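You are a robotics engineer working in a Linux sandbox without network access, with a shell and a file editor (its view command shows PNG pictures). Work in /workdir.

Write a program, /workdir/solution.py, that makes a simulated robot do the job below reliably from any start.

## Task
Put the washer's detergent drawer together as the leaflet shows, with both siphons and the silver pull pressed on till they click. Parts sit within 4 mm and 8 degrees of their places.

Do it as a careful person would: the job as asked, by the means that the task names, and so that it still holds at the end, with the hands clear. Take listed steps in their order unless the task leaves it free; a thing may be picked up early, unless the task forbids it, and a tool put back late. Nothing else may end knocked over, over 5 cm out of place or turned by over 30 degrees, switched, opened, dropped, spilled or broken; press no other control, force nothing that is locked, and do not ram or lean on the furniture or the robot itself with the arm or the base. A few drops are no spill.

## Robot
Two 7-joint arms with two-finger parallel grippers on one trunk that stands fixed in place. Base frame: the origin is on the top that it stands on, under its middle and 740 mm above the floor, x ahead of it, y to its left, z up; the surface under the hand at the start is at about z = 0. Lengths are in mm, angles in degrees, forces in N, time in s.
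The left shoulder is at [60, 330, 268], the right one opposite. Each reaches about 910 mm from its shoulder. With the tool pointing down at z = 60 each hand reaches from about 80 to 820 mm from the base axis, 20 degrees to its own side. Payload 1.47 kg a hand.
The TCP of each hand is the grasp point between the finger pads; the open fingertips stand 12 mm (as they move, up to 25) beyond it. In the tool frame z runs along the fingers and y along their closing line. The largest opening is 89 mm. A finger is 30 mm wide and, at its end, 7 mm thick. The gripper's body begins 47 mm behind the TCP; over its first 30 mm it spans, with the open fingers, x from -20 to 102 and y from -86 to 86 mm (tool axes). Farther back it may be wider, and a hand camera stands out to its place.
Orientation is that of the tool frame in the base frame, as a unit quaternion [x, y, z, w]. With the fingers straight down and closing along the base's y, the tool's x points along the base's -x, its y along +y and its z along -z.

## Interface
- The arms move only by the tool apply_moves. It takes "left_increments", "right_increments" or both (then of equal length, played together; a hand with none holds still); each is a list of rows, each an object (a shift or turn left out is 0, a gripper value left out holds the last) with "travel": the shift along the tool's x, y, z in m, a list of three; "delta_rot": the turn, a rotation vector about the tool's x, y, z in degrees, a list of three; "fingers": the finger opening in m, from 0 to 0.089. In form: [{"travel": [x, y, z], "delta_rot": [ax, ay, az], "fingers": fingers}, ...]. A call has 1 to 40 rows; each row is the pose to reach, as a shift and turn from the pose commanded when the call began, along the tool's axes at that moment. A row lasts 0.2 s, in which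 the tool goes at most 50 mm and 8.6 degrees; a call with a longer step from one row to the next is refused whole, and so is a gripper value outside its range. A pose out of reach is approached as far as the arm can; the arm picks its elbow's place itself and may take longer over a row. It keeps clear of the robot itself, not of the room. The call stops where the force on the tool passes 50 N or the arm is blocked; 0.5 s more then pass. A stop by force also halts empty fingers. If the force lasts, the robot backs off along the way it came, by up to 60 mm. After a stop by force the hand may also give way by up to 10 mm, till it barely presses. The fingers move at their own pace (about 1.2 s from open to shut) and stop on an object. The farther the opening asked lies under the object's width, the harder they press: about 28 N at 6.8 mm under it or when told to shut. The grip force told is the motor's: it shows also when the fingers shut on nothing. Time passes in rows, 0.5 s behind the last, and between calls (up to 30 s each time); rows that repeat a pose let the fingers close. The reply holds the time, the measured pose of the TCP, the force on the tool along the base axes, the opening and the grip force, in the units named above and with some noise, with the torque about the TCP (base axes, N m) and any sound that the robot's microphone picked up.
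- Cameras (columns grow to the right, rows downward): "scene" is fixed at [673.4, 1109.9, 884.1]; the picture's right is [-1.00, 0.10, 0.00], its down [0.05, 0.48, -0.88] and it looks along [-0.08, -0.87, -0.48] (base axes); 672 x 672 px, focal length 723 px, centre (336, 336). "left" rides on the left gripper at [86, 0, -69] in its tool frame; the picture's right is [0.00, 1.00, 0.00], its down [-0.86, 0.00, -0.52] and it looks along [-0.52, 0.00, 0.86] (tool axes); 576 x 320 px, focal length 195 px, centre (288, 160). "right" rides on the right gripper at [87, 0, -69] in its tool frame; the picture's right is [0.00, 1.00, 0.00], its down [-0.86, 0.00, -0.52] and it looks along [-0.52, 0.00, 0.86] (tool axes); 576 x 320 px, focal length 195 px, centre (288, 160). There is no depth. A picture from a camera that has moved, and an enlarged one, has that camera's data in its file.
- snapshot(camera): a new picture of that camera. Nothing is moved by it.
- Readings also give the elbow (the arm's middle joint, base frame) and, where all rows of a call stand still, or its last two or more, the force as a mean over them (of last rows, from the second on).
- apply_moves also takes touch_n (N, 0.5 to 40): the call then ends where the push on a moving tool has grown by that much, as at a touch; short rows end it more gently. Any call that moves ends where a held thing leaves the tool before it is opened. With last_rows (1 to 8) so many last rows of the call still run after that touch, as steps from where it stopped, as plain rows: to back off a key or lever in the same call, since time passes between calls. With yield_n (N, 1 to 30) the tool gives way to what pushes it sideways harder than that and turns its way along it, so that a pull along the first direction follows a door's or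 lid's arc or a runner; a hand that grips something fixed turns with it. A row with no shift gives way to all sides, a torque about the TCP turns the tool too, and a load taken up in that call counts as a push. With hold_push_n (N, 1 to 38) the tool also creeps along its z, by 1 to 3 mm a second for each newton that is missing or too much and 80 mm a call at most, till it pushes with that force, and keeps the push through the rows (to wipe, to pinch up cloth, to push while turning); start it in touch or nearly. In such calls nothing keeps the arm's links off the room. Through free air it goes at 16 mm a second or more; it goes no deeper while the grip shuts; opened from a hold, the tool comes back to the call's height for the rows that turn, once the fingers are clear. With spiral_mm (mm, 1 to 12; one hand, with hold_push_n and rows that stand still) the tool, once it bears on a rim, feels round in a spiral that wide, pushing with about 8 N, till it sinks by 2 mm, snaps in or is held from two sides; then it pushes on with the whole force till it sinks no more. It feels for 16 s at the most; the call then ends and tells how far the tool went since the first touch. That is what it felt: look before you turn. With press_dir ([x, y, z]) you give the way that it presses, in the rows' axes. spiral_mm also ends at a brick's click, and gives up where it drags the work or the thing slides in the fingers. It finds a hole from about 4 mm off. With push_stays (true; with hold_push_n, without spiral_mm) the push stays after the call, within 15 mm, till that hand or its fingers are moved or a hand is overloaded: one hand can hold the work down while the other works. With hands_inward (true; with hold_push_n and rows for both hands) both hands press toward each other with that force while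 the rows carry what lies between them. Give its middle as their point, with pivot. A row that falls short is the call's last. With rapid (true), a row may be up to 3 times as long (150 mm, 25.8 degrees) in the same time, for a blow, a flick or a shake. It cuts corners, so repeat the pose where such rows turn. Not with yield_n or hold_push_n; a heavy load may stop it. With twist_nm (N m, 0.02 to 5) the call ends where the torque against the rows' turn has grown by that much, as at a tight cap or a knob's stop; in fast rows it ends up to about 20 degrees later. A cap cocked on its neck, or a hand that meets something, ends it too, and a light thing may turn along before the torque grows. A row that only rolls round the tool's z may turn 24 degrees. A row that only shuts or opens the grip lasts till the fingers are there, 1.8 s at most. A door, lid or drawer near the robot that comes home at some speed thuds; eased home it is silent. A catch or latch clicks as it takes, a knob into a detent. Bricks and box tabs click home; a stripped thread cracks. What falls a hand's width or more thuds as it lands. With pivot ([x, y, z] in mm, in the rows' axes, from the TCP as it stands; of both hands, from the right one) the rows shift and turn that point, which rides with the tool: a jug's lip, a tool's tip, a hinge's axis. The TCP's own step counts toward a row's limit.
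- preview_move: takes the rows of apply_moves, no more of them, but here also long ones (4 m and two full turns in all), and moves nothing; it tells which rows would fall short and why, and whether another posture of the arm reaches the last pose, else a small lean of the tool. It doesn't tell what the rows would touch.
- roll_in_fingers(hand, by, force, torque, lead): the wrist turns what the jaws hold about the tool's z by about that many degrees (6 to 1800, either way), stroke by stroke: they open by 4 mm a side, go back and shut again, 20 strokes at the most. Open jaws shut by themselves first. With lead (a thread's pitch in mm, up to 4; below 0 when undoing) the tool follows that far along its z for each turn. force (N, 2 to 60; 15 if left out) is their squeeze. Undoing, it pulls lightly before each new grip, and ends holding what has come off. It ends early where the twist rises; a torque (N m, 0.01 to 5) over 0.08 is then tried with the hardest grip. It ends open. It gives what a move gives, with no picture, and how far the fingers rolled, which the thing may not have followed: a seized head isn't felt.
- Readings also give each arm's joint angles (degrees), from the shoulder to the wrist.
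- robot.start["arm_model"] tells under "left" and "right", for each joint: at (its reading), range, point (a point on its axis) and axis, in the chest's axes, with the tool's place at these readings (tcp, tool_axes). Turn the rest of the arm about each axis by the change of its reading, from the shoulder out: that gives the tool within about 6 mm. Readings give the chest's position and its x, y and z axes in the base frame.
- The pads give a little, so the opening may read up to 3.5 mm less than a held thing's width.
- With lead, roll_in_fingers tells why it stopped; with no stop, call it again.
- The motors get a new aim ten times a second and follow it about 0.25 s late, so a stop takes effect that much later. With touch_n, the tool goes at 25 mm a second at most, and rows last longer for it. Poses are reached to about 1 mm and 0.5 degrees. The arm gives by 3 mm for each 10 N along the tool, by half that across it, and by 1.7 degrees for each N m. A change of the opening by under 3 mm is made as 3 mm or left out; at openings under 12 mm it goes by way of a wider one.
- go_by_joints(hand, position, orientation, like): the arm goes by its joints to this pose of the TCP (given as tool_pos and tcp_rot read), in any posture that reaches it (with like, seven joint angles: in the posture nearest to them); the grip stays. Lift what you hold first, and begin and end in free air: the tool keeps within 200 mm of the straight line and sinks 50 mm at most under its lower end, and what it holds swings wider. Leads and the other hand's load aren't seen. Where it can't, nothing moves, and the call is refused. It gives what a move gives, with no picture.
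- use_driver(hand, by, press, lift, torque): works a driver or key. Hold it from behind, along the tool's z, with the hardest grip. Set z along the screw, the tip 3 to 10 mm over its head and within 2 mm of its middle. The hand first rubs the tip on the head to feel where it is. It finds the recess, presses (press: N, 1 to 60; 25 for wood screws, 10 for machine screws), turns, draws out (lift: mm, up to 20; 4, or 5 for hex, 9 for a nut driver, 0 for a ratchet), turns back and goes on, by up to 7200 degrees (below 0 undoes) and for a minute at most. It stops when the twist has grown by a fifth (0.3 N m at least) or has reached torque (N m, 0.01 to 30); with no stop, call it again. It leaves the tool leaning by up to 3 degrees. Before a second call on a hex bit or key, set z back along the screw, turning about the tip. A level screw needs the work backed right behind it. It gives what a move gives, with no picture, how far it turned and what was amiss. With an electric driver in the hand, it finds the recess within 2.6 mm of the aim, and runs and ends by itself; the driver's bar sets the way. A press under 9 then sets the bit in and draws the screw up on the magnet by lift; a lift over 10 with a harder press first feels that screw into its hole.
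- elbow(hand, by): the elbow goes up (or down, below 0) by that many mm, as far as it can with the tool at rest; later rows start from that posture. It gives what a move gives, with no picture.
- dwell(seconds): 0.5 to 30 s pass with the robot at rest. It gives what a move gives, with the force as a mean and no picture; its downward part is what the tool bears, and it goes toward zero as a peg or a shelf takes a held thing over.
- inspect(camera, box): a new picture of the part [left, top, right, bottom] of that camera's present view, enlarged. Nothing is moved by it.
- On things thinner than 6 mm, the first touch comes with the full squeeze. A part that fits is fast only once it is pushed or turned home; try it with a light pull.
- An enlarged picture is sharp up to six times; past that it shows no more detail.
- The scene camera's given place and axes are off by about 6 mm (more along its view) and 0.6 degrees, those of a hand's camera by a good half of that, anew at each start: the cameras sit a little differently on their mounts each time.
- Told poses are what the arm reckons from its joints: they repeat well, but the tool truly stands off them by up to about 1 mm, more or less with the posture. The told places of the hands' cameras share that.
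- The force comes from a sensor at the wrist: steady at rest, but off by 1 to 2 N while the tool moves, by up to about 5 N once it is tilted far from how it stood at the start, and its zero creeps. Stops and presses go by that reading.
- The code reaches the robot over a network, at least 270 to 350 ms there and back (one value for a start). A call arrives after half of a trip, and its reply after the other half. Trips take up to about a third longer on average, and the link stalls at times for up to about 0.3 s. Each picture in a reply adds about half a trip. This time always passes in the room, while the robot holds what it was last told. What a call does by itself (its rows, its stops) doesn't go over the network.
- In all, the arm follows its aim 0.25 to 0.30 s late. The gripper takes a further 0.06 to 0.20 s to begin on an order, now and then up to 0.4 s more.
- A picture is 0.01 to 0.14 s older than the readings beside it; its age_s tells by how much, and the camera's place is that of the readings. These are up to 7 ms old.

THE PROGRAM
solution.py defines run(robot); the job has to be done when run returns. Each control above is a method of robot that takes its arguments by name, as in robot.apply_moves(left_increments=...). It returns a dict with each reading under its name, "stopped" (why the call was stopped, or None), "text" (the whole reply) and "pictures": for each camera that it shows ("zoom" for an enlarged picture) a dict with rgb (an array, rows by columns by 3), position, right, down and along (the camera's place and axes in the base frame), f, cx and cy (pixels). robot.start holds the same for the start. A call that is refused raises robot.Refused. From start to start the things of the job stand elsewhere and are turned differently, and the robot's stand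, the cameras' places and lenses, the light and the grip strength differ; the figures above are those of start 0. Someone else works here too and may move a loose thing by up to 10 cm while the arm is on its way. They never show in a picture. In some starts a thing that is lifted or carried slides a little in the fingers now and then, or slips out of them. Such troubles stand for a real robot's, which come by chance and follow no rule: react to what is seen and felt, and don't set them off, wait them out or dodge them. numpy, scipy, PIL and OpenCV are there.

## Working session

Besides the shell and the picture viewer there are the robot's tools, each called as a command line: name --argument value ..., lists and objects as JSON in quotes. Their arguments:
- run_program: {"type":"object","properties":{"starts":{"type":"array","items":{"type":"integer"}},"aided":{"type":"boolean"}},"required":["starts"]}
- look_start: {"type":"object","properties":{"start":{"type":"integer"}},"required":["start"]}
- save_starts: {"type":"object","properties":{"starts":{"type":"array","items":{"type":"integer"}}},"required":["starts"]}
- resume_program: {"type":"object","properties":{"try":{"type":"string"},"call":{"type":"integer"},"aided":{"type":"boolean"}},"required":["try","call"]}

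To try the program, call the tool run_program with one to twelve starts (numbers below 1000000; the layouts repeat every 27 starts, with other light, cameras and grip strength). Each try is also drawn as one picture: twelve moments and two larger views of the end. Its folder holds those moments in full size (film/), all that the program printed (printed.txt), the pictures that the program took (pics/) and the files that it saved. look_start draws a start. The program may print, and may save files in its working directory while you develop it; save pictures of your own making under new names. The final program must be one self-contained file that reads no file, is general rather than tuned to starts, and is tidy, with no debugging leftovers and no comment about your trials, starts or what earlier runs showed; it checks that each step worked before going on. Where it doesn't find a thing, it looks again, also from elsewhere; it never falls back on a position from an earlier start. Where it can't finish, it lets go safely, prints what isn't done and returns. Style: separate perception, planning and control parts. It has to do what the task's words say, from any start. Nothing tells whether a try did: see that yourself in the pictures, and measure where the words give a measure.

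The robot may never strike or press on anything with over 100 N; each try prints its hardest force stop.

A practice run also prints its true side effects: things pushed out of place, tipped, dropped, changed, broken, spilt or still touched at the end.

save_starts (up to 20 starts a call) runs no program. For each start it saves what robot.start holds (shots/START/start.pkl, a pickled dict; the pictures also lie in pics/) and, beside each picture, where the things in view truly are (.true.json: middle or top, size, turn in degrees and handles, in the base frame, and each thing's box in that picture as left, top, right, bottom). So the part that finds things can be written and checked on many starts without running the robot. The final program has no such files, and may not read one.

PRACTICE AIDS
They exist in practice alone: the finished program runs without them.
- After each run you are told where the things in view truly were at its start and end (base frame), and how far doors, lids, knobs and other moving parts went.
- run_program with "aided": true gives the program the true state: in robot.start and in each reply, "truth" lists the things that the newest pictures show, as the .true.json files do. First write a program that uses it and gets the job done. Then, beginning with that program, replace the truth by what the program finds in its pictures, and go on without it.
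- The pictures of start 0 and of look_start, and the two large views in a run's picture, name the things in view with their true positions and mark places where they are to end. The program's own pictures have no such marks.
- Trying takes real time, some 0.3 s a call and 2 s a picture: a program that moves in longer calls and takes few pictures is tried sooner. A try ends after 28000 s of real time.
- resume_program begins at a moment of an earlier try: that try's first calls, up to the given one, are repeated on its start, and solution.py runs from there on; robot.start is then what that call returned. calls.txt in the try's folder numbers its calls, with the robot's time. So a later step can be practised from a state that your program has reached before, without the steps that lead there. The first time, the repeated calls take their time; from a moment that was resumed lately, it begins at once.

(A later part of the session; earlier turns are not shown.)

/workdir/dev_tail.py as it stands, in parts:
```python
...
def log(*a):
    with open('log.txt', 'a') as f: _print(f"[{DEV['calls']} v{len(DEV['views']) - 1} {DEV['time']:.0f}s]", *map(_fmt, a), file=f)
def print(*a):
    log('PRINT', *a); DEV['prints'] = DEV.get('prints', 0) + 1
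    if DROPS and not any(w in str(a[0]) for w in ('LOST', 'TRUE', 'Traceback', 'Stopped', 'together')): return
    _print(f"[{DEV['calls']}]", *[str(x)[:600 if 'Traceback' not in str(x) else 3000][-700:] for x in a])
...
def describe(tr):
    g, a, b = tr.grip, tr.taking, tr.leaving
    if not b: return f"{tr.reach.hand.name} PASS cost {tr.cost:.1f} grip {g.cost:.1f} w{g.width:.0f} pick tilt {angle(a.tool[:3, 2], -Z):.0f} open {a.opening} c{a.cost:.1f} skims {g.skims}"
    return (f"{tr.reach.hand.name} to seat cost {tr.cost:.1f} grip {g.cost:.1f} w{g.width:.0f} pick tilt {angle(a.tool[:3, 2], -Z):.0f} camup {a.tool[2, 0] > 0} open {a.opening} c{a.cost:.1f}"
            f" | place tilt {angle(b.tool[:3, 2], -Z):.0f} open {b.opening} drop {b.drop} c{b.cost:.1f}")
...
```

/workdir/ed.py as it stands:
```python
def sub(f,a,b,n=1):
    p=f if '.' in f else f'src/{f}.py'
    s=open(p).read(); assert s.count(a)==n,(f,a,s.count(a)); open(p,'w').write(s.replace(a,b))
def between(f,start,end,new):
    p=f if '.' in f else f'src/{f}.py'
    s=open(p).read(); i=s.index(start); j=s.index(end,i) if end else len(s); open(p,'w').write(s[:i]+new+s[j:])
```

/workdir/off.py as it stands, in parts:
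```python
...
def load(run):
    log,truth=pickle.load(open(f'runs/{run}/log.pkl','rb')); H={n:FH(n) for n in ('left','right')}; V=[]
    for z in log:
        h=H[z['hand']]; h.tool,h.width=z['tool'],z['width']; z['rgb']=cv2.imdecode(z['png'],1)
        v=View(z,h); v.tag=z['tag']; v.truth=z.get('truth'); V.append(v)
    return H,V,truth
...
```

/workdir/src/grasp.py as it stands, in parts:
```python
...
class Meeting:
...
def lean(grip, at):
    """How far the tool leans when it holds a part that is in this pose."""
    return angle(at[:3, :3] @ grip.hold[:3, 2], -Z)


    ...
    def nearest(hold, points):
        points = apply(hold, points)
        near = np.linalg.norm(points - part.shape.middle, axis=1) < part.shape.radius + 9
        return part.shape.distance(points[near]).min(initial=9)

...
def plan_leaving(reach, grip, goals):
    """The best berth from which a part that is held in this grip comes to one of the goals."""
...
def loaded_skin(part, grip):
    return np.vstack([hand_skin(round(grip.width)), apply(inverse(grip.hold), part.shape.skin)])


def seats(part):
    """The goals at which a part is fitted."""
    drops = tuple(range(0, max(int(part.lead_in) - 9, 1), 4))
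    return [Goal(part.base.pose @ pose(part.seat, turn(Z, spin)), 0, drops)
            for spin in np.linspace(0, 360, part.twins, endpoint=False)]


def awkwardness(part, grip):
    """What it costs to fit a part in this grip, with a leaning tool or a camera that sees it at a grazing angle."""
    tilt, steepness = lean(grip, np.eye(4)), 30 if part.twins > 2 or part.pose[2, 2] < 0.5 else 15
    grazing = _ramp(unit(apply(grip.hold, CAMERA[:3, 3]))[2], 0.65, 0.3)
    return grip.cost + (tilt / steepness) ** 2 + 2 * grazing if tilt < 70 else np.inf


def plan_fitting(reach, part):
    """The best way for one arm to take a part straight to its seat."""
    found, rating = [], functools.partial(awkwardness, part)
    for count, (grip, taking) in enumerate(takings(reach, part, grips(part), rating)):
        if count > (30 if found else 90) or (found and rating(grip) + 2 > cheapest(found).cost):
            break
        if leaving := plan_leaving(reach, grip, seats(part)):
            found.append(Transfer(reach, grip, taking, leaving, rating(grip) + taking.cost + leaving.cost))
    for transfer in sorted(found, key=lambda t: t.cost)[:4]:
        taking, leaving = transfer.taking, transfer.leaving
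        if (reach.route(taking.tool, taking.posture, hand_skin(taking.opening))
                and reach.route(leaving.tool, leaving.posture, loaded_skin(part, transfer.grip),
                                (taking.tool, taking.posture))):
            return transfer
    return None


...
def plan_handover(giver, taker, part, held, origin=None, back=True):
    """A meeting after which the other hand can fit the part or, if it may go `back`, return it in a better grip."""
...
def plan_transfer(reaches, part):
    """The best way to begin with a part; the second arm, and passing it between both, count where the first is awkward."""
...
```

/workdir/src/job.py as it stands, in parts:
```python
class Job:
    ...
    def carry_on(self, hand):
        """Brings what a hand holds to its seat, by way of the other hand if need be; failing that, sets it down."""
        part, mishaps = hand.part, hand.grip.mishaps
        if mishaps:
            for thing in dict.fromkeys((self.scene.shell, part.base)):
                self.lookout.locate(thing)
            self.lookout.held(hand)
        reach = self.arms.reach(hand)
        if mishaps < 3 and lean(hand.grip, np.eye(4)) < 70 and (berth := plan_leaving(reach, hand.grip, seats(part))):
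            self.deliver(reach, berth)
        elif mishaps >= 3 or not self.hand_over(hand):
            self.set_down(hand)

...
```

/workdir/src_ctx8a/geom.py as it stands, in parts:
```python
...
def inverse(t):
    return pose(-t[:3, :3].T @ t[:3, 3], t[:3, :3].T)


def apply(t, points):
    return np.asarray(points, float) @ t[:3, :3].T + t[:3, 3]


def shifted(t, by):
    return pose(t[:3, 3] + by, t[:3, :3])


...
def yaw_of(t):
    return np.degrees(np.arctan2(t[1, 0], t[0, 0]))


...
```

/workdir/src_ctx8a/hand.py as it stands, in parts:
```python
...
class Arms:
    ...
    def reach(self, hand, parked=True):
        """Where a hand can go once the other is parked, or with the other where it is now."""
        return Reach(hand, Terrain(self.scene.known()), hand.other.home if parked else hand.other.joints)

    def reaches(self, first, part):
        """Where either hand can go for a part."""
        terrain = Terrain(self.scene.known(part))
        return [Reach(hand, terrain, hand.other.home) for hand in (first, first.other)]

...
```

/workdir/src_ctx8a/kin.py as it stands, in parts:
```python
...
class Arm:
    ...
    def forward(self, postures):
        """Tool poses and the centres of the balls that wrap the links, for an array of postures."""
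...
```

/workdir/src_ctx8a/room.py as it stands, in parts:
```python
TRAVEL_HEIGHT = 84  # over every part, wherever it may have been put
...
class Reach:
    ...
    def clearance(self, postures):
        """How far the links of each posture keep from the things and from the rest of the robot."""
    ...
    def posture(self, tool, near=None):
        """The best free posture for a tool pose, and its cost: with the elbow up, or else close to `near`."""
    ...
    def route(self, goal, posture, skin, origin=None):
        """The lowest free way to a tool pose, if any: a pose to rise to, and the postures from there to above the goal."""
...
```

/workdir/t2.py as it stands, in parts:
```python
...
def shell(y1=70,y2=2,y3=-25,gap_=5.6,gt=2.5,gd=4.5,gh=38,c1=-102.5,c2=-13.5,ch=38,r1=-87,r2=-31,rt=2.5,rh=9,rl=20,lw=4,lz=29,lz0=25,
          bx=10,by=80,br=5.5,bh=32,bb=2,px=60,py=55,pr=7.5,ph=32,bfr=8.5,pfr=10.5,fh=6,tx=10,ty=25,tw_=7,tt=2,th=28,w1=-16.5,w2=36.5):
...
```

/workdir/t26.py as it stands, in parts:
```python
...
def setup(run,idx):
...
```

```bash
cd /workdir && export OMP_NUM_THREADS=1 OPENBLAS_NUM_THREADS=1 && cat > t54.py <<'E'
exec(open('t26.py').read().split("if __name__")[0])
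run='024_start47'
sc,A=setup(run,2); p=sc.parts[2]
L=pickle.load(open(f'runs/{run}/log.pkl','rb'))[0]
for t in (sc.leaflet,*sc.boards,sc.shell,*sc.parts):
    if t.name in L[85]['poses']: t.pose=L[85]['poses'][t.name]
print('leaflet',sc.leaflet.middle,yaw_of(sc.leaflet.pose),'shell',sc.shell.middle,yaw_of(sc.shell.pose),'part',p.middle)
for h in A.hands: print(h.name,h.home,h.tool[:3,3])
R=A.reaches(A.nearest(p.middle),p)
tr=plan_transfer(R,p); print(describe(tr))
giver=tr.reach; taker=[r for r in R if r is not giver][0]
m=plan_handover(giver,taker,p,tr.grip,(tr.taking.tool,tr.taking.posture))
print('meeting',m.giving.tool[:3,3],m.waiting.tool[:3,3],m.waiting.posture,m.grip.width,lean(m.grip,np.eye(4)),m.cost)
b=plan_leaving(taker,m.grip,seats(p)); print('leaving',b and (b.tool[:3,3],b.posture,b.cost))
sk=loaded_skin(p,m.grip)
tool=m.giving.tool@inverse(tr.grip.hold)@m.grip.hold
q=taker.posture(tool,m.waiting.posture)[0]
print('route from meeting',taker.route(b.tool,b.posture,sk,(tool,q)))
print('route from home',taker.route(b.tool,b.posture,sk))
for lv in (3,12,25,50,90,140,200,260):
    over=shifted(b.tool,max(0,TRAVEL_HEIGHT+lv-apply(b.tool,sk)[:,2].min())*Z); e,s=taker.posture(over,b.posture)
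    print(lv,e,s, e is not None and (taker.clearance(np.linspace(q,e,12)).round(), taker.clearance(np.linspace(taker.hand.home,e,12)).round()))
E
python t54.py
```

```text
leaflet [496.81 101.87 132.34] -19.146599397474045 shell [ 537.97 -266.82   19.89] 91.82951682337874 part [ 719.54 -357.12   13.31]
left [-23.08 -37.46   0.11 128.01   0.06  89.45  42.  ] [320. 440. 360.]
right [-27.78 -34.06  -1.5  125.86  -0.84  88.2   36.  ] [ 319.98 -480.04  360.  ]
right PASS cost 20.1 grip 7.5 w21 pick tilt 17 open 37 c2.0 skims False
meeting [ 446.7  -158.57  132.68] [474.7  -26.46 234.86] [ 50.58   9.17 -26.42 115.5   59.41  61.17  -3.  ] 16 7.500000000000012 10.613596537193178
leaving (array([ 512.58, -255.19,   64.3 ]), array([ 50.92,  66.15,   0.15,  42.68,   4.84,  65.24, -39.  ]), np.float64(1.9951973483506937))
route from meeting None
route from home None
3 None inf False
12 None inf False
25 None inf False
50 None inf False
90 None inf False
140 None inf False
200 None inf False
260 None inf False
```

```bash
cd /workdir && export OMP_NUM_THREADS=1 OPENBLAS_NUM_THREADS=1 && cat >> t54.py <<'E'
print('lowest',apply(b.tool,sk)[:,2].min())
for h in (0,40,60,70,80,85,90,100):
    t=shifted(b.tool,h*Z); q=taker.arm.inverse(t,4); print(h,len(q),taker.posture(t,b.posture))
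E
python t54.py | tail -9; cat src/parts.py | sed -n 95,259p
```

```text
lowest 3.876595785396532
0 42 (array([ 50.92,  66.15,   0.15,  42.68,   4.84,  65.24, -39.  ]), np.float64(0.0))
40 33 (array([ 51.4 ,  64.65,  -1.31,  38.88,   6.07,  70.57, -39.  ]), np.float64(0.2662876131114359))
60 33 (array([ 48.06,  65.08,   8.76,  35.21,  -3.6 ,  73.94, -36.  ]), np.float64(0.4348504360192479))
70 26 (array([ 48.28,  65.72,   8.77,  32.38,  -3.62,  76.11, -36.  ]), np.float64(0.543480720162016))
80 12 (array([ 48.63,  67.42,   8.94,  27.59,  -3.87,  79.18, -36.  ]), np.float64(0.7546965844520003))
85 0 (None, inf)
90 0 (None, inf)
100 0 (None, inf)


@dataclass(eq=False)
class Thing:
    name: str
    shape: Shape
    colour: str
    rests: tuple = (np.eye(3),)  # the ways that it can lie, the handiest first
    twins: int = 1  # it looks the same at so many turns about its z
    pose: np.ndarray = None

    @property
    def middle(self):
        return apply(self.pose, self.shape.middle)

    def eased(self, at):
        """The rotation of a pose, eased into the nearest way that the thing can lie."""
        spins = np.linspace(0, 360, self.twins if self.twins < 3 else 120, endpoint=False)
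        ups = [at[:3, :3] @ turn(Z, spin) @ rest[2] for rest in self.rests for spin in spins]
        up = max(ups, key=lambda v: v[2])
        return turn(unit(cross(up, Z)), angle(up, Z)) @ at[:3, :3]


@dataclass(eq=False)
class Part(Thing):
    pinches: list = field(default_factory=list)
    board: Thing = None  # on or near which it is laid out
    base: Thing = None  # what it is fitted to
    seat: tuple = (0, 0, 0)  # in the frame of its base
    lead_in: float = 0.0  # how far over its seat it begins to engage
    guided: float = 12.0  # how far over its seat it can no longer miss it
    stand_off: tuple = (0, 0, 0)  # where it passes beside its seat on the way down to there
    crown: tuple = None  # where to press it, if not on the middle of its top
    clicks: bool = False
    mark: str = None  # the detail that tells which way round it is, where its outline doesn't
    tried: list = field(default_factory=list)  # the tool poses at which it was to be taken so far
    held: bool = False
    stuck: bool = False
    clicked: bool = False
    fitted: bool = False

    def misfit(self, at=None):
        """How far it is, or would be at a pose, from its seat: aside, above, and in its turn."""
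        local = inverse(self.base.pose) @ (self.pose if at is None else at)
        x, y, z = apply(local, self.shape.middle) - self.shape.middle - self.seat
        spins = [0, 180][:self.twins] if self.twins < 3 else [yaw_of(local)]
        return np.hypot(x, y), z, min(gap(local, pose(rot=turn(Z, spin)))[1] for spin in spins)

    def seated(self):
        aside, above, by = self.misfit()
        return aside < 2.5 and abs(above) < 2.8 and by < 5

    def engaged(self, at=None):
        aside, above, by = self.misfit(at)
        return aside < 4 and -4 < above < max(self.lead_in - 2, 6) and by < 10


def drawer():
    """The shell, the things that stand around it, and the parts in the order of the leaflet."""
    up, lying, over = np.eye(3), turn(X, 90), turn(X, 180)

    def siphon(colour, radius, seat):
        pinches = [Pinch((0, 0, 42), X, 2 * radius + 3.6, 0, (3, 5, 7))]
        pinches += [Pinch((0, 0, z), X, 2 * radius, 2, (3, 5, 7)) for z in (21, 9)] + [Pinch((0, 0, 24), Z, 48, 6)]
        return Part(f"{colour} siphon", _siphon(radius), colour, (up, turn(X, 87), over), 24,
                    pinches=pinches, seat=seat, lead_in=27, guided=20, clicks=True)

    def flap(name, colour, shape, seat):
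        half = shape.high[0]
        pinches = [Pinch((0, 0, 46), Y, 3.8), Pinch((0, 0, 26.8), Z, 53.6, 6, (0, 3, 6))]
        pinches += [Pinch((s * (half - 8), 0, z), Y, 3.8, 4) for s in SIDES for z in (46, 8)]
        pinches += [Pinch((0, 0, z), X, 2 * half, cost, (0, 3, 6)) for z, cost in ((45, 5), (27, 6), (9, 7))]
        return Part(name, shape, colour, (up, lying, turn(Y, 90)), 2, pinches=pinches, seat=seat, lead_in=36,
                    mark="ribs")

    catch_pinches = [Pinch((x, 0, 42), Y, 16, abs(x) / 4) for x in (0, -8, 8)]
    catch_pinches += [Pinch((0, y, 42), X, 26, 1 + abs(y) / 2) for y in (0, -4, 4)]
    catch_pinches += [Pinch((0, 0, z), axis, width, 5) for z in (20, 8) for axis, width in ((X, 21.2), (Y, 11.5))]
    catch_pinches += [Pinch((x, 0, 24), Z, 48, 7) for x in (0, -6, 6)]
    cup_pinches = [Pinch((0, 0, z), axis, width, cost + 4 * (z < 40)) for z in (40, 12)
                   for axis, width, cost in ((Y, 50, 0), (X, 61, 1))]
    cup_pinches += [Pinch((0, s * 23.5, 41), Y, 3, 3) for s in SIDES] + [Pinch((s * 29, 0, 41), X, 3, 4) for s in SIDES]
    panel_pinches = [Pinch((x, -7, 50), Y, 14, abs(x) / 12) for x in (0, -25, 25)]
    panel_pinches += [Pinch((s * 72.6, -7, 64), X, 44.8, 7, (-4, -2, 0, 3)) for s in SIDES]
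    panel_pinches += [Pinch((x, -7, 29), Z, 58, 6 + abs(x) / 12) for x in (0, -25, 25)]
    panel_pinches += [Pinch((s * 72, -7, 35), Z, 70, 12) for s in SIDES]
    pull_pinches = [Pinch((0, -5, 19.5), Y, 31.6, 0, (6, 9, 12)), Pinch((0, -17.5, 19.5), X, 80, 12, (1, 2.5, 4))]
    for x in (0, -36, 36):
        pull_pinches += [Pinch((x, y, 11), Z, 22, cost + abs(x) / 100) for y, cost in ((-6, 1), (7, 3))]
        pull_pinches += [Pinch((x, 0, 5), Y, 21.6, 2 + abs(x) / 100)]
    parts = [
        siphon("pink", 10.8, (60, 55, 8)),
        siphon("blue", 8.8, (10, 78, 8)),
        Part("release catch", _catch(), "green", (up, turn(X, 87), turn(Y, 86), over), 2, seat=(10, 25, 4), lead_in=28,
             pinches=catch_pinches),
        flap("orange flap", "orange", _flap(21), (60, -25, 4)),
        flap("teal flap", "teal", _flap(31), (-50, 2, 4)),
        flap("dark sieve", "dark", _sieve(), (-50, 70, 4)),
        Part("slotted cover", _cover(), "yellow", (up, turn(Y, 25), turn(Y, 138)), 2, seat=(10, -58, 33),
             lead_in=7, guided=3,
             pinches=[Pinch((0, 0, 16), X, 6), Pinch((0, 0, 13), Y, 32, 4), Pinch((0, 0, 2), X, 48.6, 8),
                      *(Pinch((x, 0, 2), Y, 85, 9) for x in (0, -15, 15))]),
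        Part("gel cup", _cup(), "purple", (up, lying, turn(Y, 90), over), 2, seat=(-50, -58, 4), lead_in=36,
             pinches=cup_pinches, mark="rim"),
        Part("front panel", _panel(), "white", (up, lying, turn(X, -90)), seat=(0, -114.9, 1), lead_in=20, stand_off=(0, -3.5, 0),
             crown=(0, -7, 58), pinches=panel_pinches, mark="hooks"),
        Part("silver pull", _pull(), "silver", (up, turn(X, -90), turn(X, 55), over), seat=(0, -7, 48), lead_in=22,
             guided=6, pinches=pull_pinches, clicks=True)]
    insert_rails = [(-50, -85 + s * 4.5, 15, 2, 22) for s in SIDES] + [(50, y, 25, 3, 16) for y in (50, 100)]
    panel_rails = [(x, -75 + s * 4.5, 20, 2, 22) for x in (-50, 50) for s in SIDES]
    panel_rails += [(0, y, 50, 2.5, 22) for y in (85, 105)]
    around = [Thing("leaflet", _leaflet(), "white"), Thing("insert board", _board(100, insert_rails), "wood"),
              Thing("panel board", _board(105, panel_rails), "wood")]
    shell = Thing("shell", _shell(), "white")
    for part in parts:
        part.board = around[2 if part.colour in ("teal", "dark", "white", "silver") else 1]
        part.base = parts[-2] if part is parts[-1] else shell
    return shell, around, parts


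CAMERA = pose((86, 0, -69), np.c_[Y, (-0.857, 0, -0.516), (-0.516, 0, 0.857)])
FULL_OPENING = 89.0
NARROW = 14  # the opening at which the fingers hide least


def fingertip(width):
    """How far the fingertips stand beyond the tool point at this opening."""
    return 24.6 - 55 + np.sqrt(55 ** 2 - (width / 2 - 9.5) ** 2)


def finger_solids(width):
    half, tip, solids = width / 2, fingertip(width), []
    for x, y0, y1, z0, z1 in ((15, 0, 7, 0, 39), (7.5, 6, 12, 9, 40), (13, 2, 17, 39, 54), (13, -4, 45, 54, 82)):
        solids += [Box((-x, x), ys, (tip - z1, tip - z0)) for ys in _both(half + y0, half + y1)]
    return solids


def finger_links(width):
    """What else of the gripper shows in its own camera."""
    half, tip = width / 2, fingertip(width)
    links = [Box((-11, 11), ys, (max(tip - 70, -50), tip - 45)) for ys in _both(half - 4, half + 36)]
    return links + [Box((10, 31), (-55, 55), (-50, -45))]


@functools.cache
def gripper_shape(width):
    return Shape(finger_solids(width)[:6] + finger_links(width))


def hand_solids(width):
    """The gripper, its camera and the wrist, in the tool frame."""
    return finger_solids(width) + [
        Box((-23, 31), (-55, 55), (-150, -45)), Box((-62, -23), (-21, 21), (-129, -76)),
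        Box((69, 116), (-19, 19), (-104, -60)), Box((31, 90), (-15, 15), (-128, -84)), Rod(0, 0, 48, (-260, -140))]


@functools.cache
def hand_shape(width):
    return Shape(hand_solids(width))


@functools.cache
def hand_skin(width, tips_only=False):
    solids = hand_solids(width)
    return np.vstack([solid.skin(4.0 if k < 4 else 10.0) for k, solid in enumerate(solids[:4] if tips_only else solids)])
```

```bash
cd /workdir && export OMP_NUM_THREADS=1 OPENBLAS_NUM_THREADS=1 && python - <<'E'
exec(open('ed.py').read())
sub('grasp','''def awkwardness(part, grip):''','''def plan_seating(reach, part, grip):
    """The best berth at a part's seat, if the arm can carry it there in this grip."""
    berth, home = plan_leaving(reach, grip, seats(part)), reach.hand.home
    origin = reach.arm.forward(home)[0], home
    return berth if berth and reach.route(berth.tool, berth.posture, loaded_skin(part, grip), origin) else None


def awkwardness(part, grip):''')
sub('grasp','''        if leaving := plan_leaving(reach, grip, seats(part)):
            yield replace''','''        if leaving := plan_seating(reach, part, grip):
            yield replace''')
sub('job','''(berth := plan_leaving(reach, hand.grip, seats(part)))''','''(berth := plan_seating(reach, part, hand.grip))''')
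E
python t54.py | head -8
(python t47.py src 0 > o1.txt 2>&1 &) ; (python t47.py src 1 > o2.txt 2>&1 &); sleep 1
```

```text
leaflet [496.81 101.87 132.34] -19.146599397474045 shell [ 537.97 -266.82   19.89] 91.82951682337874 part [ 719.54 -357.12   13.31]
left [-23.08 -37.46   0.11 128.01   0.06  89.45  42.  ] [320. 440. 360.]
right [-27.78 -34.06  -1.5  125.86  -0.84  88.2   36.  ] [ 319.98 -480.04  360.  ]
right PASS cost 21.1 grip 7.5 w21 pick tilt 17 open 37 c2.0 skims False
meeting [ 514.16 -158.17  132.14] [533.64 -26.79 235.94] [ 26.63  14.43  -2.54 107.76  55.52  55.34  -6.  ] 16 15.000000000000018 11.663488644040628
leaving (array([ 512.5 , -252.81,   63.83]), array([ 49.8 ,  57.25,   0.12,  61.04,  11.88,  50.43, -45.  ]), np.float64(2.0030837527502867))
route from meeting (array([[   1.  ,    0.06,   -0.06,  526.86],
       [  -0.  ,   -0.71,   -0.71, -104.57],
```

```bash
cd /workdir && cat src/vision.py
```

```text
# ======================================================================================================================
# Perception
# ======================================================================================================================
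FAINT_EDGE = 0.04
# How far a guessed pose may be off, in shifts and turns: of a camera's mount, of a part, of a thing flat on the table.
MOUNT_PLAY = (5, 5, 5, 0.5, 0.5, 0.5)
LOOSE = (8, 8, 8, 12, 12, 12)
FLAT = (8, 8, 0.01, 0.01, 0.01, 5)
# Hue, its spread, and the saturations at which a colour begins and is full.
HUES = {"pink": (20, 20, 0.08, 0.2), "purple": (68, 18, 0.1, 0.25), "blue": (138, 22, 0.15, 0.3),
        "teal": (190, 16, 0.15, 0.3), "green": (232, 16, 0.15, 0.35), "yellow": (277, 9, 0.25, 0.5),
        "orange": (298, 12, 0.45, 0.75), "wood": (300, 20, 0.08, 0.18)}
COLOURLESS = {"white", "silver", "dark"}


def _ramp(value, zero, one):
    return np.clip((value - zero) / (one - zero), 0, 1)


class View:
    """A picture from a hand's camera, whose told place is corrected by that hand's `mount`."""

    def __init__(self, picture, hand):
        self.hand, self.tool, self.other_arm = hand, hand.tool, []
        self.gripper = Thing("gripper", gripper_shape(round(hand.width)), "dark", pose=hand.tool)
        self.loads = [replace(hand.part)] if hand.part else []
        if other := hand.other:
            self.loads.append(Thing("other hand", hand_shape(round(other.width)), "dark", pose=other.tool))
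            self.other_arm = [Box(*np.add.outer(ball, (-55, 55))) for ball in other.arm.forward(other.joints)[1][:9]]
        self.f, self.centre = picture["f"], np.array([picture["cx"], picture["cy"]]) - 0.5
        axes = np.array([picture["right"], picture["down"], picture["along"]]).T
        self.told = pose(picture["position"], Rotation.from_matrix(axes).as_matrix())
        self.rgb, self.size = picture["rgb"], np.array(picture["rgb"].shape[1::-1])
        self._masked_with = self._clear = None

    @property
    def camera(self):
        return self.told @ self.hand.mount

    def project(self, points):
        q = apply(inverse(self.camera), points)
        return self.centre + self.f * q[..., :2] / np.maximum(q[..., 2:], 8)

    def depth(self, points):
        return apply(inverse(self.camera), points)[..., 2]

    def grain(self, point):
        """The size of a pixel at this point."""
        return max(self.depth(point), 40) / self.f

    def silhouette(self, solids, at, margin):
        mask = np.zeros(self.size[::-1], np.uint8)
        for solid in solids:
            points = apply(at, solid.skin(400.0))
            if self.depth(points).min() < 8:
                points = apply(at, solid.skin(15.0))
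                points = points[self.depth(points) > 8]
            if not len(points):
                continue
            hull = cv2.convexHull(np.clip(self.project(points), -9000, 9000).round().astype(np.int32))
            cv2.fillConvexPoly(mask, hull, 1)
            cv2.polylines(mask, [hull], True, 1, 1 + 2 * int(margin))
        return mask > 0

    def drawing(self, thing):
        """Where the thing's edges run in the picture."""
        mask = np.zeros(self.size[::-1], np.uint8)
        points, tangents, *_ = thing.shape.visible_edges(apply(inverse(thing.pose), self.camera[:3, 3]))
        ends = self.project(apply(thing.pose, points[:, None] + 0.6 * thing.shape.step * np.stack([tangents, -tangents], 1)))
        return cv2.polylines(mask, np.clip(ends, -9000, 9000).round().astype(np.int32), False, 1, 1 + int(self.f / 150)) > 0

    @property
    def clear(self):
        """Where neither the gripper nor the other arm covers the picture."""
        if self._masked_with is not self.hand.mount:
            covered = self.silhouette(self.gripper.shape.solids, self.tool, 2 + self.f / 100)
            covered |= self.silhouette(self.other_arm, np.eye(4), 0)
            self._masked_with, self._clear = self.hand.mount, ~covered
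        return self._clear

    def tones(self):
        return np.log(cv2.GaussianBlur(self.rgb.astype(np.float32), (0, 0), 0.8) + 20)

    def chroma(self):
        """Red and blue against green."""
        return self.tones[..., ::2] - self.tones[..., 1:2]

    def likeness(self, colour):
        """How well each pixel has a colour, from 0 to 1."""
        red, blue = cv2.split(self.chroma() - self.hand.white)
        saturation, hue = cv2.cartToPolar(red, blue, angleInDegrees=True)
        if colour in HUES:
            middle, spread, faint, full = HUES[colour]
            return _ramp(np.abs((hue - middle + 180) % 360 - 180), 1.5 * spread, spread) * _ramp(saturation, faint, full)
        light = self.tones[..., 1] - np.percentile(self.tones[::4, ::4, 1], 60)
        if colour == "dark":
            return _ramp(light, 0.35, -0.1) * _ramp(saturation, 0.45, 0.2)
        return _ramp(saturation, 0.28, 0.14) * _ramp(light, -0.6, 0.3)

    def grain_lines(self):
        """Each pixel's edge as a vector of twice its angle, so that clutter cancels out in a blur."""
        gx, gy = (cv2.Sobel(self.tones, cv2.CV_32F, *order, scale=1 / 8) for order in ((1, 0), (0, 1)))
        xx, yy, xy = (cv2.transform(a * b, np.ones((1, 3))) for a, b in ((gx, gx), (gy, gy), (gx, gy)))
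        return np.dstack([xx - yy, 2 * xy]) / (xx + yy + (2 * FAINT_EDGE) ** 2)[..., None]

    def shows(self, points):
        """Which points lie in the picture and clear of the gripper; at the fingers they may be in front of it."""
        pixels, local = self.project(points), apply(inverse(self.tool), points)
        x, y = np.clip(pixels.round(), 0, self.size - 1).astype(int).T
        clear = self.clear[y, x]
        doubtful = ~clear & (np.abs(local) < (70, 100, 75)).all(axis=1)
        if doubtful.any():
            eye = apply(inverse(self.tool), self.camera[:3, 3])
            clear[doubtful] = ~self.gripper.shape.pierced(eye, local[doubtful] + 1.5 * (X + Z))
            clear[doubtful] &= ~self.gripper.shape.pierced(eye, local[doubtful] - 1.5 * (X + Z))
        return clear & ((pixels > 2) & (pixels < self.size - 3)).all(axis=1)


def _sample(image, pixels):
    return cv2.remap(image, pixels.astype(np.float32), None, cv2.INTER_LINEAR, borderMode=cv2.BORDER_REPLICATE)


@dataclass
class Match:
    """Points on a thing's edges, the picture's normals to them, and how far off and how plain the picture's edges are."""
    view: View
    points: np.ndarray
    normals: np.ndarray
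    offsets: np.ndarray
    strengths: np.ndarray
    outline: np.ndarray


def match_edges(view, shape, at, reach, others):
    """Looks for the picture's edges within about `reach` mm of those that the shape would show at this pose."""
    eye = view.camera[:3, 3]
    points, tangents, outward, outline, index = shape.visible_edges(apply(inverse(at), eye))
    keep = view.shows(apply(at, points))
    for other in (*others, *view.loads):
        if keep.any() and other.shape is not shape:
            local = inverse(other.pose)
            keep[keep] = ~other.shape.pierced(apply(local, eye), apply(local @ at, points[keep]))
    if not keep.any():
        return None
    points, tangents, outward = apply(at, points[keep]), tangents[keep] @ at[:3, :3].T, outward[keep] @ at[:3, :3].T
    pixels = view.project(points)
    along = unit(view.project(points + 0.1 * tangents) - pixels)
    normals = along[:, ::-1] * (1, -1)
    normals *= np.sign(((view.project(points + 0.1 * outward) - pixels) * normals).sum(1))[:, None]
    sigma = max(reach / view.grain(points.mean(axis=0)), 1.0)
    steps = np.arange(-int(2.5 * sigma + 3), int(2.5 * sigma + 3) + 1)
    lines = pixels[:, None] + steps[:, None] * normals[:, None]
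    profiles = sum(_sample(view.tones, lines + k * along[:, None]) for k in (-2.5, 0, 2.5)) / 3
    change, steps = (profiles[:, 2:] - profiles[:, :-2]) / 2, steps[1:-1]
    slope = np.linalg.norm(change, axis=2)
    if shape.pale:
        faces = shape.edges[index[keep], 6:12].reshape(-1, 2, 3) @ at[:3, :3].T
        brighter = ((view.project(points - 0.1 * faces.sum(axis=1) * (1, 1, 0)) - pixels) * normals).sum(1)
        slope *= change.sum(axis=2) * (brighter * (faces[..., 2].max(axis=1) > 0.95))[:, None] >= 0
    peaks = np.zeros_like(slope)
    peaks[:, 1:-1] = slope[:, 1:-1] * ((slope[:, 1:-1] >= slope[:, 2:]) & (slope[:, 1:-1] > slope[:, :-2]))
    plain = peaks ** 2 / (peaks ** 2 + FAINT_EDGE ** 2)
    best = np.clip((np.sqrt(plain * peaks / (peaks + 0.2)) * np.exp(-0.5 * (steps / sigma) ** 2)).argmax(axis=1), 1, len(steps) - 2)
    rows = np.arange(len(best))
    a, b, c = (slope[rows, best + k] for k in (-1, 0, 1))
    offsets = steps[best] + np.clip(0.5 * (a - c) / np.minimum(a - 2 * b + c, -1e-6), -1, 1)
    return Match(view, points, normals, offsets, plain[rows, best], outline[keep])


def _jacobians(match, pivot):
    """How the edge points move along their normals (in pixels) with a twist of the thing, and of the camera."""
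    camera = match.view.camera
    q = apply(inverse(camera), match.points)
    n = match.normals
    g = np.c_[n, -(n * q[:, :2]).sum(1) / q[:, 2]] * match.view.f / q[:, 2:]
    world = g @ camera[:3, :3].T
    return np.c_[world, np.radians(cross(match.points - pivot, world))], -np.c_[g, np.radians(cross(q, g))]


def _solve(jacobian, offsets, weights, noise, stiffness, pull):
    """The step that best explains the offsets, with little heed to those far off, against a Gaussian prior."""
    step = np.zeros(len(pull))
    for _ in range(5):
        heed = weights / (1 + ((offsets - jacobian @ step) / noise) ** 2) ** 2 / noise ** 2
        step = np.linalg.solve(jacobian.T @ (jacobian * heed[:, None]) + stiffness,
                               jacobian.T @ (heed * offsets) + stiffness @ pull)
    return step


def fit(shape, guess, views, play, reaches, others=(), axes=np.eye(3), hands=(), trust=np.inf):
    """Moves a shape from a guessed pose onto the pictures' edges, and corrects the mounts of `hands` along with it.

    `play` tells how far the guess may be off, in shifts and turns along `axes`. A picture counts as no more than
    `trust` separate measurements.
    """
    at, centre = guess, pose(shape.middle)
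    frame = np.kron(np.eye(2), axes)
    stiffness = np.diag(np.r_[np.zeros(6), np.tile(1 / np.array(MOUNT_PLAY) ** 2, len(hands))])
    stiffness[:6, :6] = frame @ np.diag(1 / np.array(play, float) ** 2) @ frame.T
    for reach in reaches:
        matches = [m for m in (match_edges(view, shape, at, reach, others) for view in views) if m]
        if not matches:
            break
        pivot, rows, noise = apply(at, shape.middle), [], []
        for m in matches:
            by_thing, by_camera = _jacobians(m, pivot)
            rows.append(np.hstack([by_thing] + [by_camera * (hand is m.view.hand) for hand in hands]))
            noise.append(np.full(len(by_thing), np.hypot(0.8 * reach / m.view.grain(pivot), 0.7)))
        pull = np.concatenate([twist_between(at @ centre, guess @ centre)]
                              + [twist_between(np.eye(4), inverse(hand.mount)) for hand in hands])
        weights = np.concatenate([m.strengths * min(0.3, trust / (m.strengths.sum() + 1)) for m in matches])
        step = _solve(np.vstack(rows), np.concatenate([m.offsets for m in matches]), weights, np.concatenate(noise),
                      stiffness, pull)
        at = nudged(at @ centre, step[:6]) @ inverse(centre)
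        for hand, twist in zip(hands, step[6:].reshape(-1, 6)):
            hand.mount = hand.mount @ nudged(np.eye(4), twist)
    return at


def support(shape, at, views, others=(), reach=0.5):
    """The share of the shape's edges in view that the pictures bear out, and how many samples were in view."""
    hits, weights = 0.0, 0.0
    for view in views:
        m = match_edges(view, shape, at, reach, others)
        if m:
            sigma = np.hypot(reach / view.grain(m.points.mean(axis=0)), 0.6)
            weight = np.where(m.outline, 1.0, 0.5)
            hits += (weight * m.strengths * np.exp(-0.5 * (m.offsets / sigma) ** 2)).sum()
            weights += weight.sum()
    return hits / (weights + 5), weights


def _blur(layers, sigma):
    """Blurred maps of edge vectors with the colour's gradient, and of colour with openness; and their shrinkage."""
    shrink = 2 ** int(np.clip(np.log2(sigma / 1.5), 0, 4))
    small = cv2.resize(layers, None, fx=1 / shrink, fy=1 / shrink, interpolation=cv2.INTER_AREA)
    small = cv2.GaussianBlur(small, (0, 0), sigma / shrink)
    lines = small[..., :2] * max(1.0, 0.7 * sigma)
    lines /= np.maximum(np.hypot(lines[..., :1], lines[..., 1:]), 1)
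    colour = small[..., 2] / np.maximum(small[..., 3], 0.05)
    slope = [-2.5 * sigma / shrink * g * small[..., 3] for g in np.gradient(colour)[::-1]]
    return np.dstack([lines] + slope).astype(np.float32), small[..., 2:].copy(), shrink


class Probe:
    """Scores many poses of a thing at once, by blurred maps of the pictures' edges and of the thing's colour."""

    def __init__(self, thing, views, others):
        self.thing, self.views, self.maps = thing, views, [{} for _ in views]
        shape = thing.shape
        seen = np.zeros(len(shape.edges))
        for rest, (a, b) in itertools.product(thing.rests, ((0, 0.1), (1, 0.3), (-1, -0.3), (0.3, -1), (-0.3, 1))):
            seen[shape.visible_edges(shape.middle + 900 * rest.T @ (0.7 * a, 0.7 * b, 1))[4]] += 1
        rng = np.random.default_rng(0)
        e = shape.edges[np.argsort(rng.random(len(seen)) ** (1 / (seen + 1e-6)))[-int(70 + shape.radius):]]
        tangents, n1, n2, self.sides = e[:, 3:6], e[:, 6:9], e[:, 9:12], e[:, 13].astype(np.float32)
        points = e[:, :3] + 0.7 * e[:, 12:13] * (n1 + n2) * (self.sides == 0)[:, None]
        bulge = ((shape.skin @ unit(n1 + n2).T).max(axis=0) - (points * unit(n1 + n2)).sum(1))
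        self.on_hull = ((bulge < 4) | (self.sides != 0)).astype(np.float32)
        self.limbs = (e[:, 12] * self.sides).astype(np.float32)
        self.points = np.c_[points, np.ones(len(e))].T.astype(np.float32)
        self.lines = np.c_[cross(points, tangents), tangents].T.astype(np.float32)
        self.faces = [np.c_[n, -(n * points).sum(1)].T.astype(np.float32) for n in (n1, n2, cross(n1 + n2, tangents))]
        body = shape.skin[rng.choice(len(shape.skin), 24)]
        self.body = np.c_[shape.middle + 0.9 * (body - shape.middle), np.ones(24)].T.astype(np.float32)
        self.layers = [self._layers(view, others) for view in views]

    def _layers(self, view, others):
        """Maps of the edges and the colour that no known thing accounts for, and of where the thing could show."""
        free, edges, colour = view.clear.copy(), view.grain_lines(), view.likeness(self.thing.colour)
        for other in (*others, *view.loads):
            if other.name == "leaflet" or other in view.loads or other.colour == self.thing.colour == "wood":
                free &= ~view.silhouette(other.shape.solids, other.pose, 1)
            elif other.colour == self.thing.colour or {other.colour, self.thing.colour} <= COLOURLESS:
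                colour *= ~view.silhouette(other.shape.solids, other.pose, 1)
            if other.colour != "wood":
                edges *= ~view.drawing(other)[..., None]
        return np.dstack([edges, colour, np.ones(free.shape, np.float32)]) * free[..., None]

    def _blurred(self, k, sigma):
        """A view's maps at about this blur; the last two are kept."""
        sigma, kept = 1.3 ** round(np.log(max(sigma, 1.0)) / np.log(1.3)), self.maps[k]
        kept[sigma] = kept.pop(sigma, None) or _blur(self.layers[k], sigma)
        if len(kept) > 2:
            del kept[next(iter(kept))]
        return kept[sigma]

    def _pixels(self, view, q, shrink):
        scale = view.f / shrink / np.maximum(q[:, 2], 30)
        cx, cy = ((view.centre + 0.5) / shrink - 0.5).tolist()
        return q[:, 0] * scale + cx, q[:, 1] * scale + cy, scale

    def _view_sums(self, k, poses, blur):
        view = self.views[k]
        local = (inverse(view.camera) @ poses)[:, :3].astype(np.float32)
        rot, shift = local[..., :3], local[..., 3]
        lines, colours, shrink = self._blurred(k, blur * view.f / max(np.median(shift[:, 2]), 60))
        x, y, scale = self._pixels(view, (local.reshape(-1, 4) @ self.points).reshape(len(poses), 3, -1), shrink)
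        skew = cross(shift[:, None], rot.transpose(0, 2, 1)).transpose(0, 2, 1)
        nx, ny = (np.c_[rot[:, i], skew[:, i]] @ self.lines for i in (0, 1))
        norm = 1 / (np.hypot(nx, ny) + 1e-3)
        nx, ny = nx * norm, ny * norm
        eye = np.c_[-np.einsum("nij,ni->nj", rot, shift), np.ones(len(poses), np.float32)]
        f1, f2, outward = (eye @ face for face in self.faces)
        limb = self.sides != 0
        x, y = x + nx * self.limbs * scale, y + ny * self.limbs * scale
        found = cv2.remap(lines, x, y, cv2.INTER_LINEAR)
        free = cv2.remap(colours, x, y, cv2.INTER_LINEAR)[..., 1]
        shown, rim = limb | (f1 > 0) | (f2 > 0), (limb | (f1 * f2 < 0)) * self.on_hull
        agree = (found[..., 0] * (nx * nx - ny * ny) + found[..., 1] * 2 * nx * ny) * shown
        contrast = (found[..., 2] * nx + found[..., 3] * ny) * np.where(limb, self.sides, np.sign(outward)) * rim
        x, y, _ = self._pixels(view, (local.reshape(-1, 4) @ self.body).reshape(len(poses), 3, -1), shrink)
        fill = cv2.remap(colours, x, y, cv2.INTER_LINEAR)
        return np.array([[a.mean(axis=1) for a in sums] for sums in (
            (agree, contrast, fill[..., 0]), (free * shown + 0.07, free * rim + 0.03, fill[..., 1] + 0.1))])

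    def scores(self, poses, blur):
        sums = np.zeros((2, 3, len(poses)))
        middles = poses[:, :3, :3] @ self.thing.shape.middle + poses[:, :3, 3]
        for k, view in enumerate(self.views):
            beyond = (np.abs(view.project(middles) - view.size / 2) - view.size / 2).max(axis=1)
            shown = np.flatnonzero(beyond < 0.5 * self.thing.shape.radius * view.f / 300)
            for rows in np.array_split(shown, len(shown) // 800 + 1) if len(shown) else ():
                sums[..., rows] += self._view_sums(k, poses[rows], blur)
        heed = (0.8, 0.1, 0.1) if self.thing.colour in ("silver", "dark") else (0.45, 0.3, 0.25)
        doubt = np.array([[0.3], [0.12], [0.5]]) * max(1, len(self.views) / 5)
        sunk = np.maximum(-3 - (poses[:, 2].astype(np.float32) @ self.points).min(axis=1), 0)
        return heed @ (sums[0] / (sums[1] + doubt)) - sunk / 80

    def tint(self, at):
        """How much of the thing's colour shows where the upper half of it would be."""
        points = apply(at, self.body[:3].T)
        points = points[points[:, 2] >= np.median(points[:, 2])]
        sums = sum(_sample(layers, view.project(points)[None])[0, view.shows(points), 2:].sum(axis=0)
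                   for view, layers in zip(self.views, self.layers))
        return sums[0] / (sums[1] + 1)

    def interest(self, points):
        """How much of the thing's colour, with edges to it, shows around each point."""
        total, seen = np.zeros(len(points)), np.full(len(points), 0.5)
        for view, layers in zip(self.views, self.layers):
            near = cv2.dilate(layers[..., 2].copy(), np.ones((3, 3), np.uint8))
            marks = np.dstack([np.hypot(layers[..., 0], layers[..., 1]) * near, layers[..., 3]])
            pixels = view.project(points)
            inside = view.shows(points)
            if inside.any():
                size = 3 + int(1.6 * self.thing.shape.radius / view.grain(points[inside].mean(axis=0)))
                x, y = pixels[inside].astype(int).T
                marks = cv2.blur(marks, (size, size))[y, x]
                total[inside] += marks[:, 0]
                seen[inside] += marks[:, 1]
        return total / seen

    def climb(self, poses, blur, freedoms):
        """One step uphill for each pose, in those of its shifts and turns that are free."""
        middle, rows = self.thing.shape.middle, np.arange(len(poses))
        stride = 0.6 * blur * np.repeat([1, np.degrees(1.4 / self.thing.shape.radius)], 3)

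        def moved(steps):
            twists = steps * stride
            out = np.repeat(poses[:, None], steps.shape[1], axis=1)
            spins = Rotation.from_rotvec(twists[..., 3:].reshape(-1, 3), degrees=True).as_matrix()
            out[..., :3, :3] = spins.reshape(len(poses), -1, 3, 3) @ out[..., :3, :3]
            out[..., :3, 3] += twists[..., :3] + (poses[:, None, :3, :3] - out[..., :3, :3]) @ middle
            return out, self.scores(out.reshape(-1, 4, 4), blur).reshape(len(poses), -1)

        axes = np.eye(6)[list(freedoms)]
        near, near_scores = moved(np.tile(np.vstack([axes, -axes]), (len(poses), 1, 1)))
        uphill = unit((near_scores[:, :len(axes)] - near_scores[:, len(axes):]) @ axes)
        far, far_scores = moved(uphill[:, None] * np.array([0, 0.5, 1.2, 2.2])[:, None])
        scores = np.c_[near_scores, far_scores]
        best = scores.argmax(axis=1)
        return np.concatenate([near, far], axis=1)[rows, best], scores[rows, best]


def _distinct(thing, poses, scores, apart, count):
    """The best poses that differ from each other in place or turn."""
    order = np.argsort(-scores)[:4000]
    poses, kept = poses[order], []
    middles = poses[:, :3, :3] @ thing.shape.middle + poses[:, :3, 3]
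    while len(poses) and len(kept) < count:
        kept.append(poses[0])
        axis, roll = poses[:, :3, 2] @ poses[0, :3, 2], poses[:, :3, 0] @ poses[0, :3, 0]
        roll = roll if thing.twins == 1 else np.abs(roll) if thing.twins == 2 else axis
        other = (np.linalg.norm(middles - middles[0], axis=1) > apart) | (np.minimum(axis, roll) < 0.92)
        poses, middles = poses[other], middles[other]
    return np.array(kept)


def _laid(thing, at, floors):
    """The pose eased into the nearest way of lying, on each of the floors."""
    rot = thing.eased(at)
    level = pose(apply(at, thing.shape.middle) - rot @ thing.shape.middle, rot)
    lowest = apply(level, thing.shape.skin)[:, 2].min()
    return [shifted(level, (floor - lowest) * Z) for floor in floors if abs(floor - lowest) < 7]


def _off_support(points, known):
    """How deep the points reach into the table or a board, or how far they float from everything, beyond a small error."""
    floor = np.zeros(len(points))
    for board in (t for t in known if t.colour == "wood"):
        floor[(np.abs(apply(inverse(board.pose), points)[:, :2]) < board.shape.high[:2] - 4).all(axis=1)] = BOARD_TOP
    height = (points[:, 2] - floor).min()
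    if height < 4:
        return max(-height - 2.5, 0)
    return max(min([height] + [t.shape.distance(apply(inverse(t.pose), points)).min() for t in known]) - 4, 0)


def _candidates(probe, cells, ways, blur, freedoms, count):
    """The poses that the probe rates best, starting from each way of lying on each cell."""
    thing, shape, starts = probe.thing, probe.thing.shape, []
    for way in ways:
        sweep = 360 / thing.twins if abs(way[2, 2]) > 0.99 else 360
        lift = ((shape.middle - shape.skin) @ way[2]).max()
        for yaw in np.arange(0, sweep, np.degrees(1.4 * blur / shape.radius)):
            poses = np.tile(pose(rot=turn(Z, yaw) @ way), (len(cells), 1, 1))
            poses[:, :3, 3] = cells + lift * Z - poses[0, :3, :3] @ shape.middle
            starts.append(poses)
    starts = np.concatenate(starts)
    poses = _distinct(thing, starts, probe.scores(starts, blur), 2.2 * blur, 24 + 2 * count)
    for shrink, spare in ((1, 4), (0.7, 2.2), (0.5, 1), (0.35, 0.4), (0.22, 0)):
        for _ in range(3):
            poses, scores = probe.climb(poses, shrink * blur, freedoms)
        poses = _distinct(thing, poses, scores + 0.7 * probe.scores(poses, blur), blur, int(count + max(count, 8) * spare))
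    return list(poses)


def search(thing, views, centres, radius, known, floors=(5,), hints=()):
    """The pose of a thing within `radius` of one of the `centres` that the pictures bear out best, and its support."""
    shape, loose = thing.shape, isinstance(thing, Part)
    carried, probe = loose and bool(thing.tried), Probe(thing, views, known)
    blur = float(np.clip(shape.radius / 7, 4, 14))
    centres = np.atleast_2d(centres)[:, :2]
    spans = [np.arange(along.min() - radius, along.max() + radius + 1, 1.4 * blur) for along in centres.T]
    cells = np.stack(np.meshgrid(*spans, floors), -1).reshape(-1, 3)
    cells = cells[np.linalg.norm(cells[:, None, :2] - centres, axis=2).min(axis=1) <= radius]
    cells[:, 0] = np.maximum(cells[:, 0], 100)  # in front of the robot
    interest = probe.interest(cells + shape.middle[2] * Z)
    order = np.argsort(-interest)
    ends = [min(most, (interest >= share * interest.max()).sum()) for share, most in ((0.4, 2500), (0.2, 5000))]
    cells, faint = cells[order[:ends[0]]], cells[order[ends[0]:ends[1]]]
    poses = _candidates(probe, cells, thing.rests, blur, range(6) if loose else (0, 1, 5), 10 if loose else 5)
    if thing.colour == "silver" and len(faint):  # a mirror may show dark
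        poses += _candidates(probe, faint, thing.rests, blur, range(6), 10)
    if carried and radius < 50:  # it may have fallen: each way of lying, and of leaning on something, gets its chance
        for rest in thing.rests:
            poses += _candidates(probe, cells, [rest], blur, (0, 1, 2, 5), 3)
            poses += _candidates(probe, cells, [turn(axis, 30) @ rest for axis in (X, -X, Y, -Y)], blur, range(6), 2)

    def tried(guess, reaches):
        at = fit(shape, guess, views, LOOSE if loose else FLAT, reaches, known)
        share, count = support(shape, at, views, known)
        rank = (share + probe.scores(at[None], 1.5)[0]) * (count + 1) ** 0.1
        if not loose:
            return rank, at, share
        # Most parts stand upright, few lean on something, and one that is in its seat shows less of itself.
        resting = angle(at[2, :3], thing.eased(at)[2]) < 5
        likely = 0.12 * (at[2, 2] > 0.98) + 0.08 * resting + 0.35 * (carried and thing.engaged(at))
        doubt = _off_support(apply(at, shape.skin), known) / 20 + (thing.colour in HUES) * max(0.4 - probe.tint(at), 0)
        return rank + likely - doubt, at, share - doubt

    if not loose:
        hints = [pose(at[:3, 3] * (1, 1, 0), turn(Z, yaw_of(at))) for at in hints]
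    if carried:
        hints = [*hints, *(thing.base.pose @ pose(thing.seat + k * thing.lead_in / 4 * Z) for k in range(3))]
    results = sorted((tried(guess, (2, 1.4, 1, 0.7, 0.5)) for guess in [*poses, *hints]), key=lambda r: -r[0])
    if loose:
        best = results[0][1]
        beside = [shifted(best, side * axis * shape.radius / 13) for side in SIDES for axis in best[:3, :3].T]
        results += [tried(guess, (2, 1.4, 1, 0.7, 0.5)) for guess in beside]
        results += [tried(guess, (1, 0.7, 0.5, 0.4)) for r in results[:3] for guess in _laid(thing, r[1], (0, BOARD_TOP))]
    DEBUG[:] = sorted(results, key=lambda r: -r[0])  # dev
    return max(results, key=lambda r: r[0])[1:]
DEBUG = []  # dev
```

```bash
cd /workdir && sleep 560; cat o1.txt o2.txt
```

```text
 0 l12       lP15(19s) l3        l3        r3        r5        l6        l3        r3        r5       
 2 l11       l12       lP20(22s) l3        r3        r3        l7        l3        r6        rP15     
 4 l12       lP18      l3        l3        r4        r3        l3        l3        l9        l10      
 6 l12       l13       l6        l4        r3        r3        r7        l6        r3        rP20(76s)
 8 l13       l14       lP22(28s) l3        r3        r3        l10       l4        r3        r5       
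10 lP15(25s) l13       lP21(32s) l3        r5        r3        l6        l3        l6        l12      
12 l12       l13       l4        l3        r3        r3        l5        l3        r6        r6       
14 l13       l10       l4        l3        r3        r3        l6        l3        r6        r7       
16 l10       l11       l20(34s)  l3        r4        r8        l3        l3        r3        r4       
18 l11       lP14(18s) l3        l3        r3        r3        l3        l4        r3        r5       
20 r13       rP7(45s)  r3        r3        r3        l7        r7        r3        r4        rP26(88s)
22 lP20(20s) lP14(22s) l3        l3        r3        r3        l3        l3        r4        r5       
 1 l12       l12       l4        l3        r3        r3        l4        l5        r3        r5       
 3 l13       l11       l5        l3        r3        r3        l3        l4        r5        r7       
 5 l13       l14       l3        l3        r3        r3        l3        l3        r3        r4       
 7 lP14      lP14(35s) l3        l3        r3        r3        l3        l3        r4        r6       
 9 lP13      l12       lP19(40s) l3        r4        r4        l5        l3        r6        r7       
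11 l13       lP13      l3        l3        r3        r3        l3        l4        r3        r5       
13 l13       l12       lP23(53s) l3        r4        r3        l3        l3        r5        r6       
15 l13       lP14(12s) l4        l3        r3        r3        l3        l4        r3        r5       
17 l11       lP14      l3        l3        r3        r3        l3        l3        l6        rP25(23s)
19 lP15(16s) lP14(20s) l3        l3        r3        r3        l3        l4        l6        rP16(24s)
21 l11       lP14(40s) lP23(36s) l3        r3        r3        r10       l4        r3        r5       
23 l13       l13       l3        l3        r3        r3        l3        l4        r3        r6       
25 lP18(32s) l14(24s)  l3        l3        r4        r4        l3        l3        r4        r7       
```

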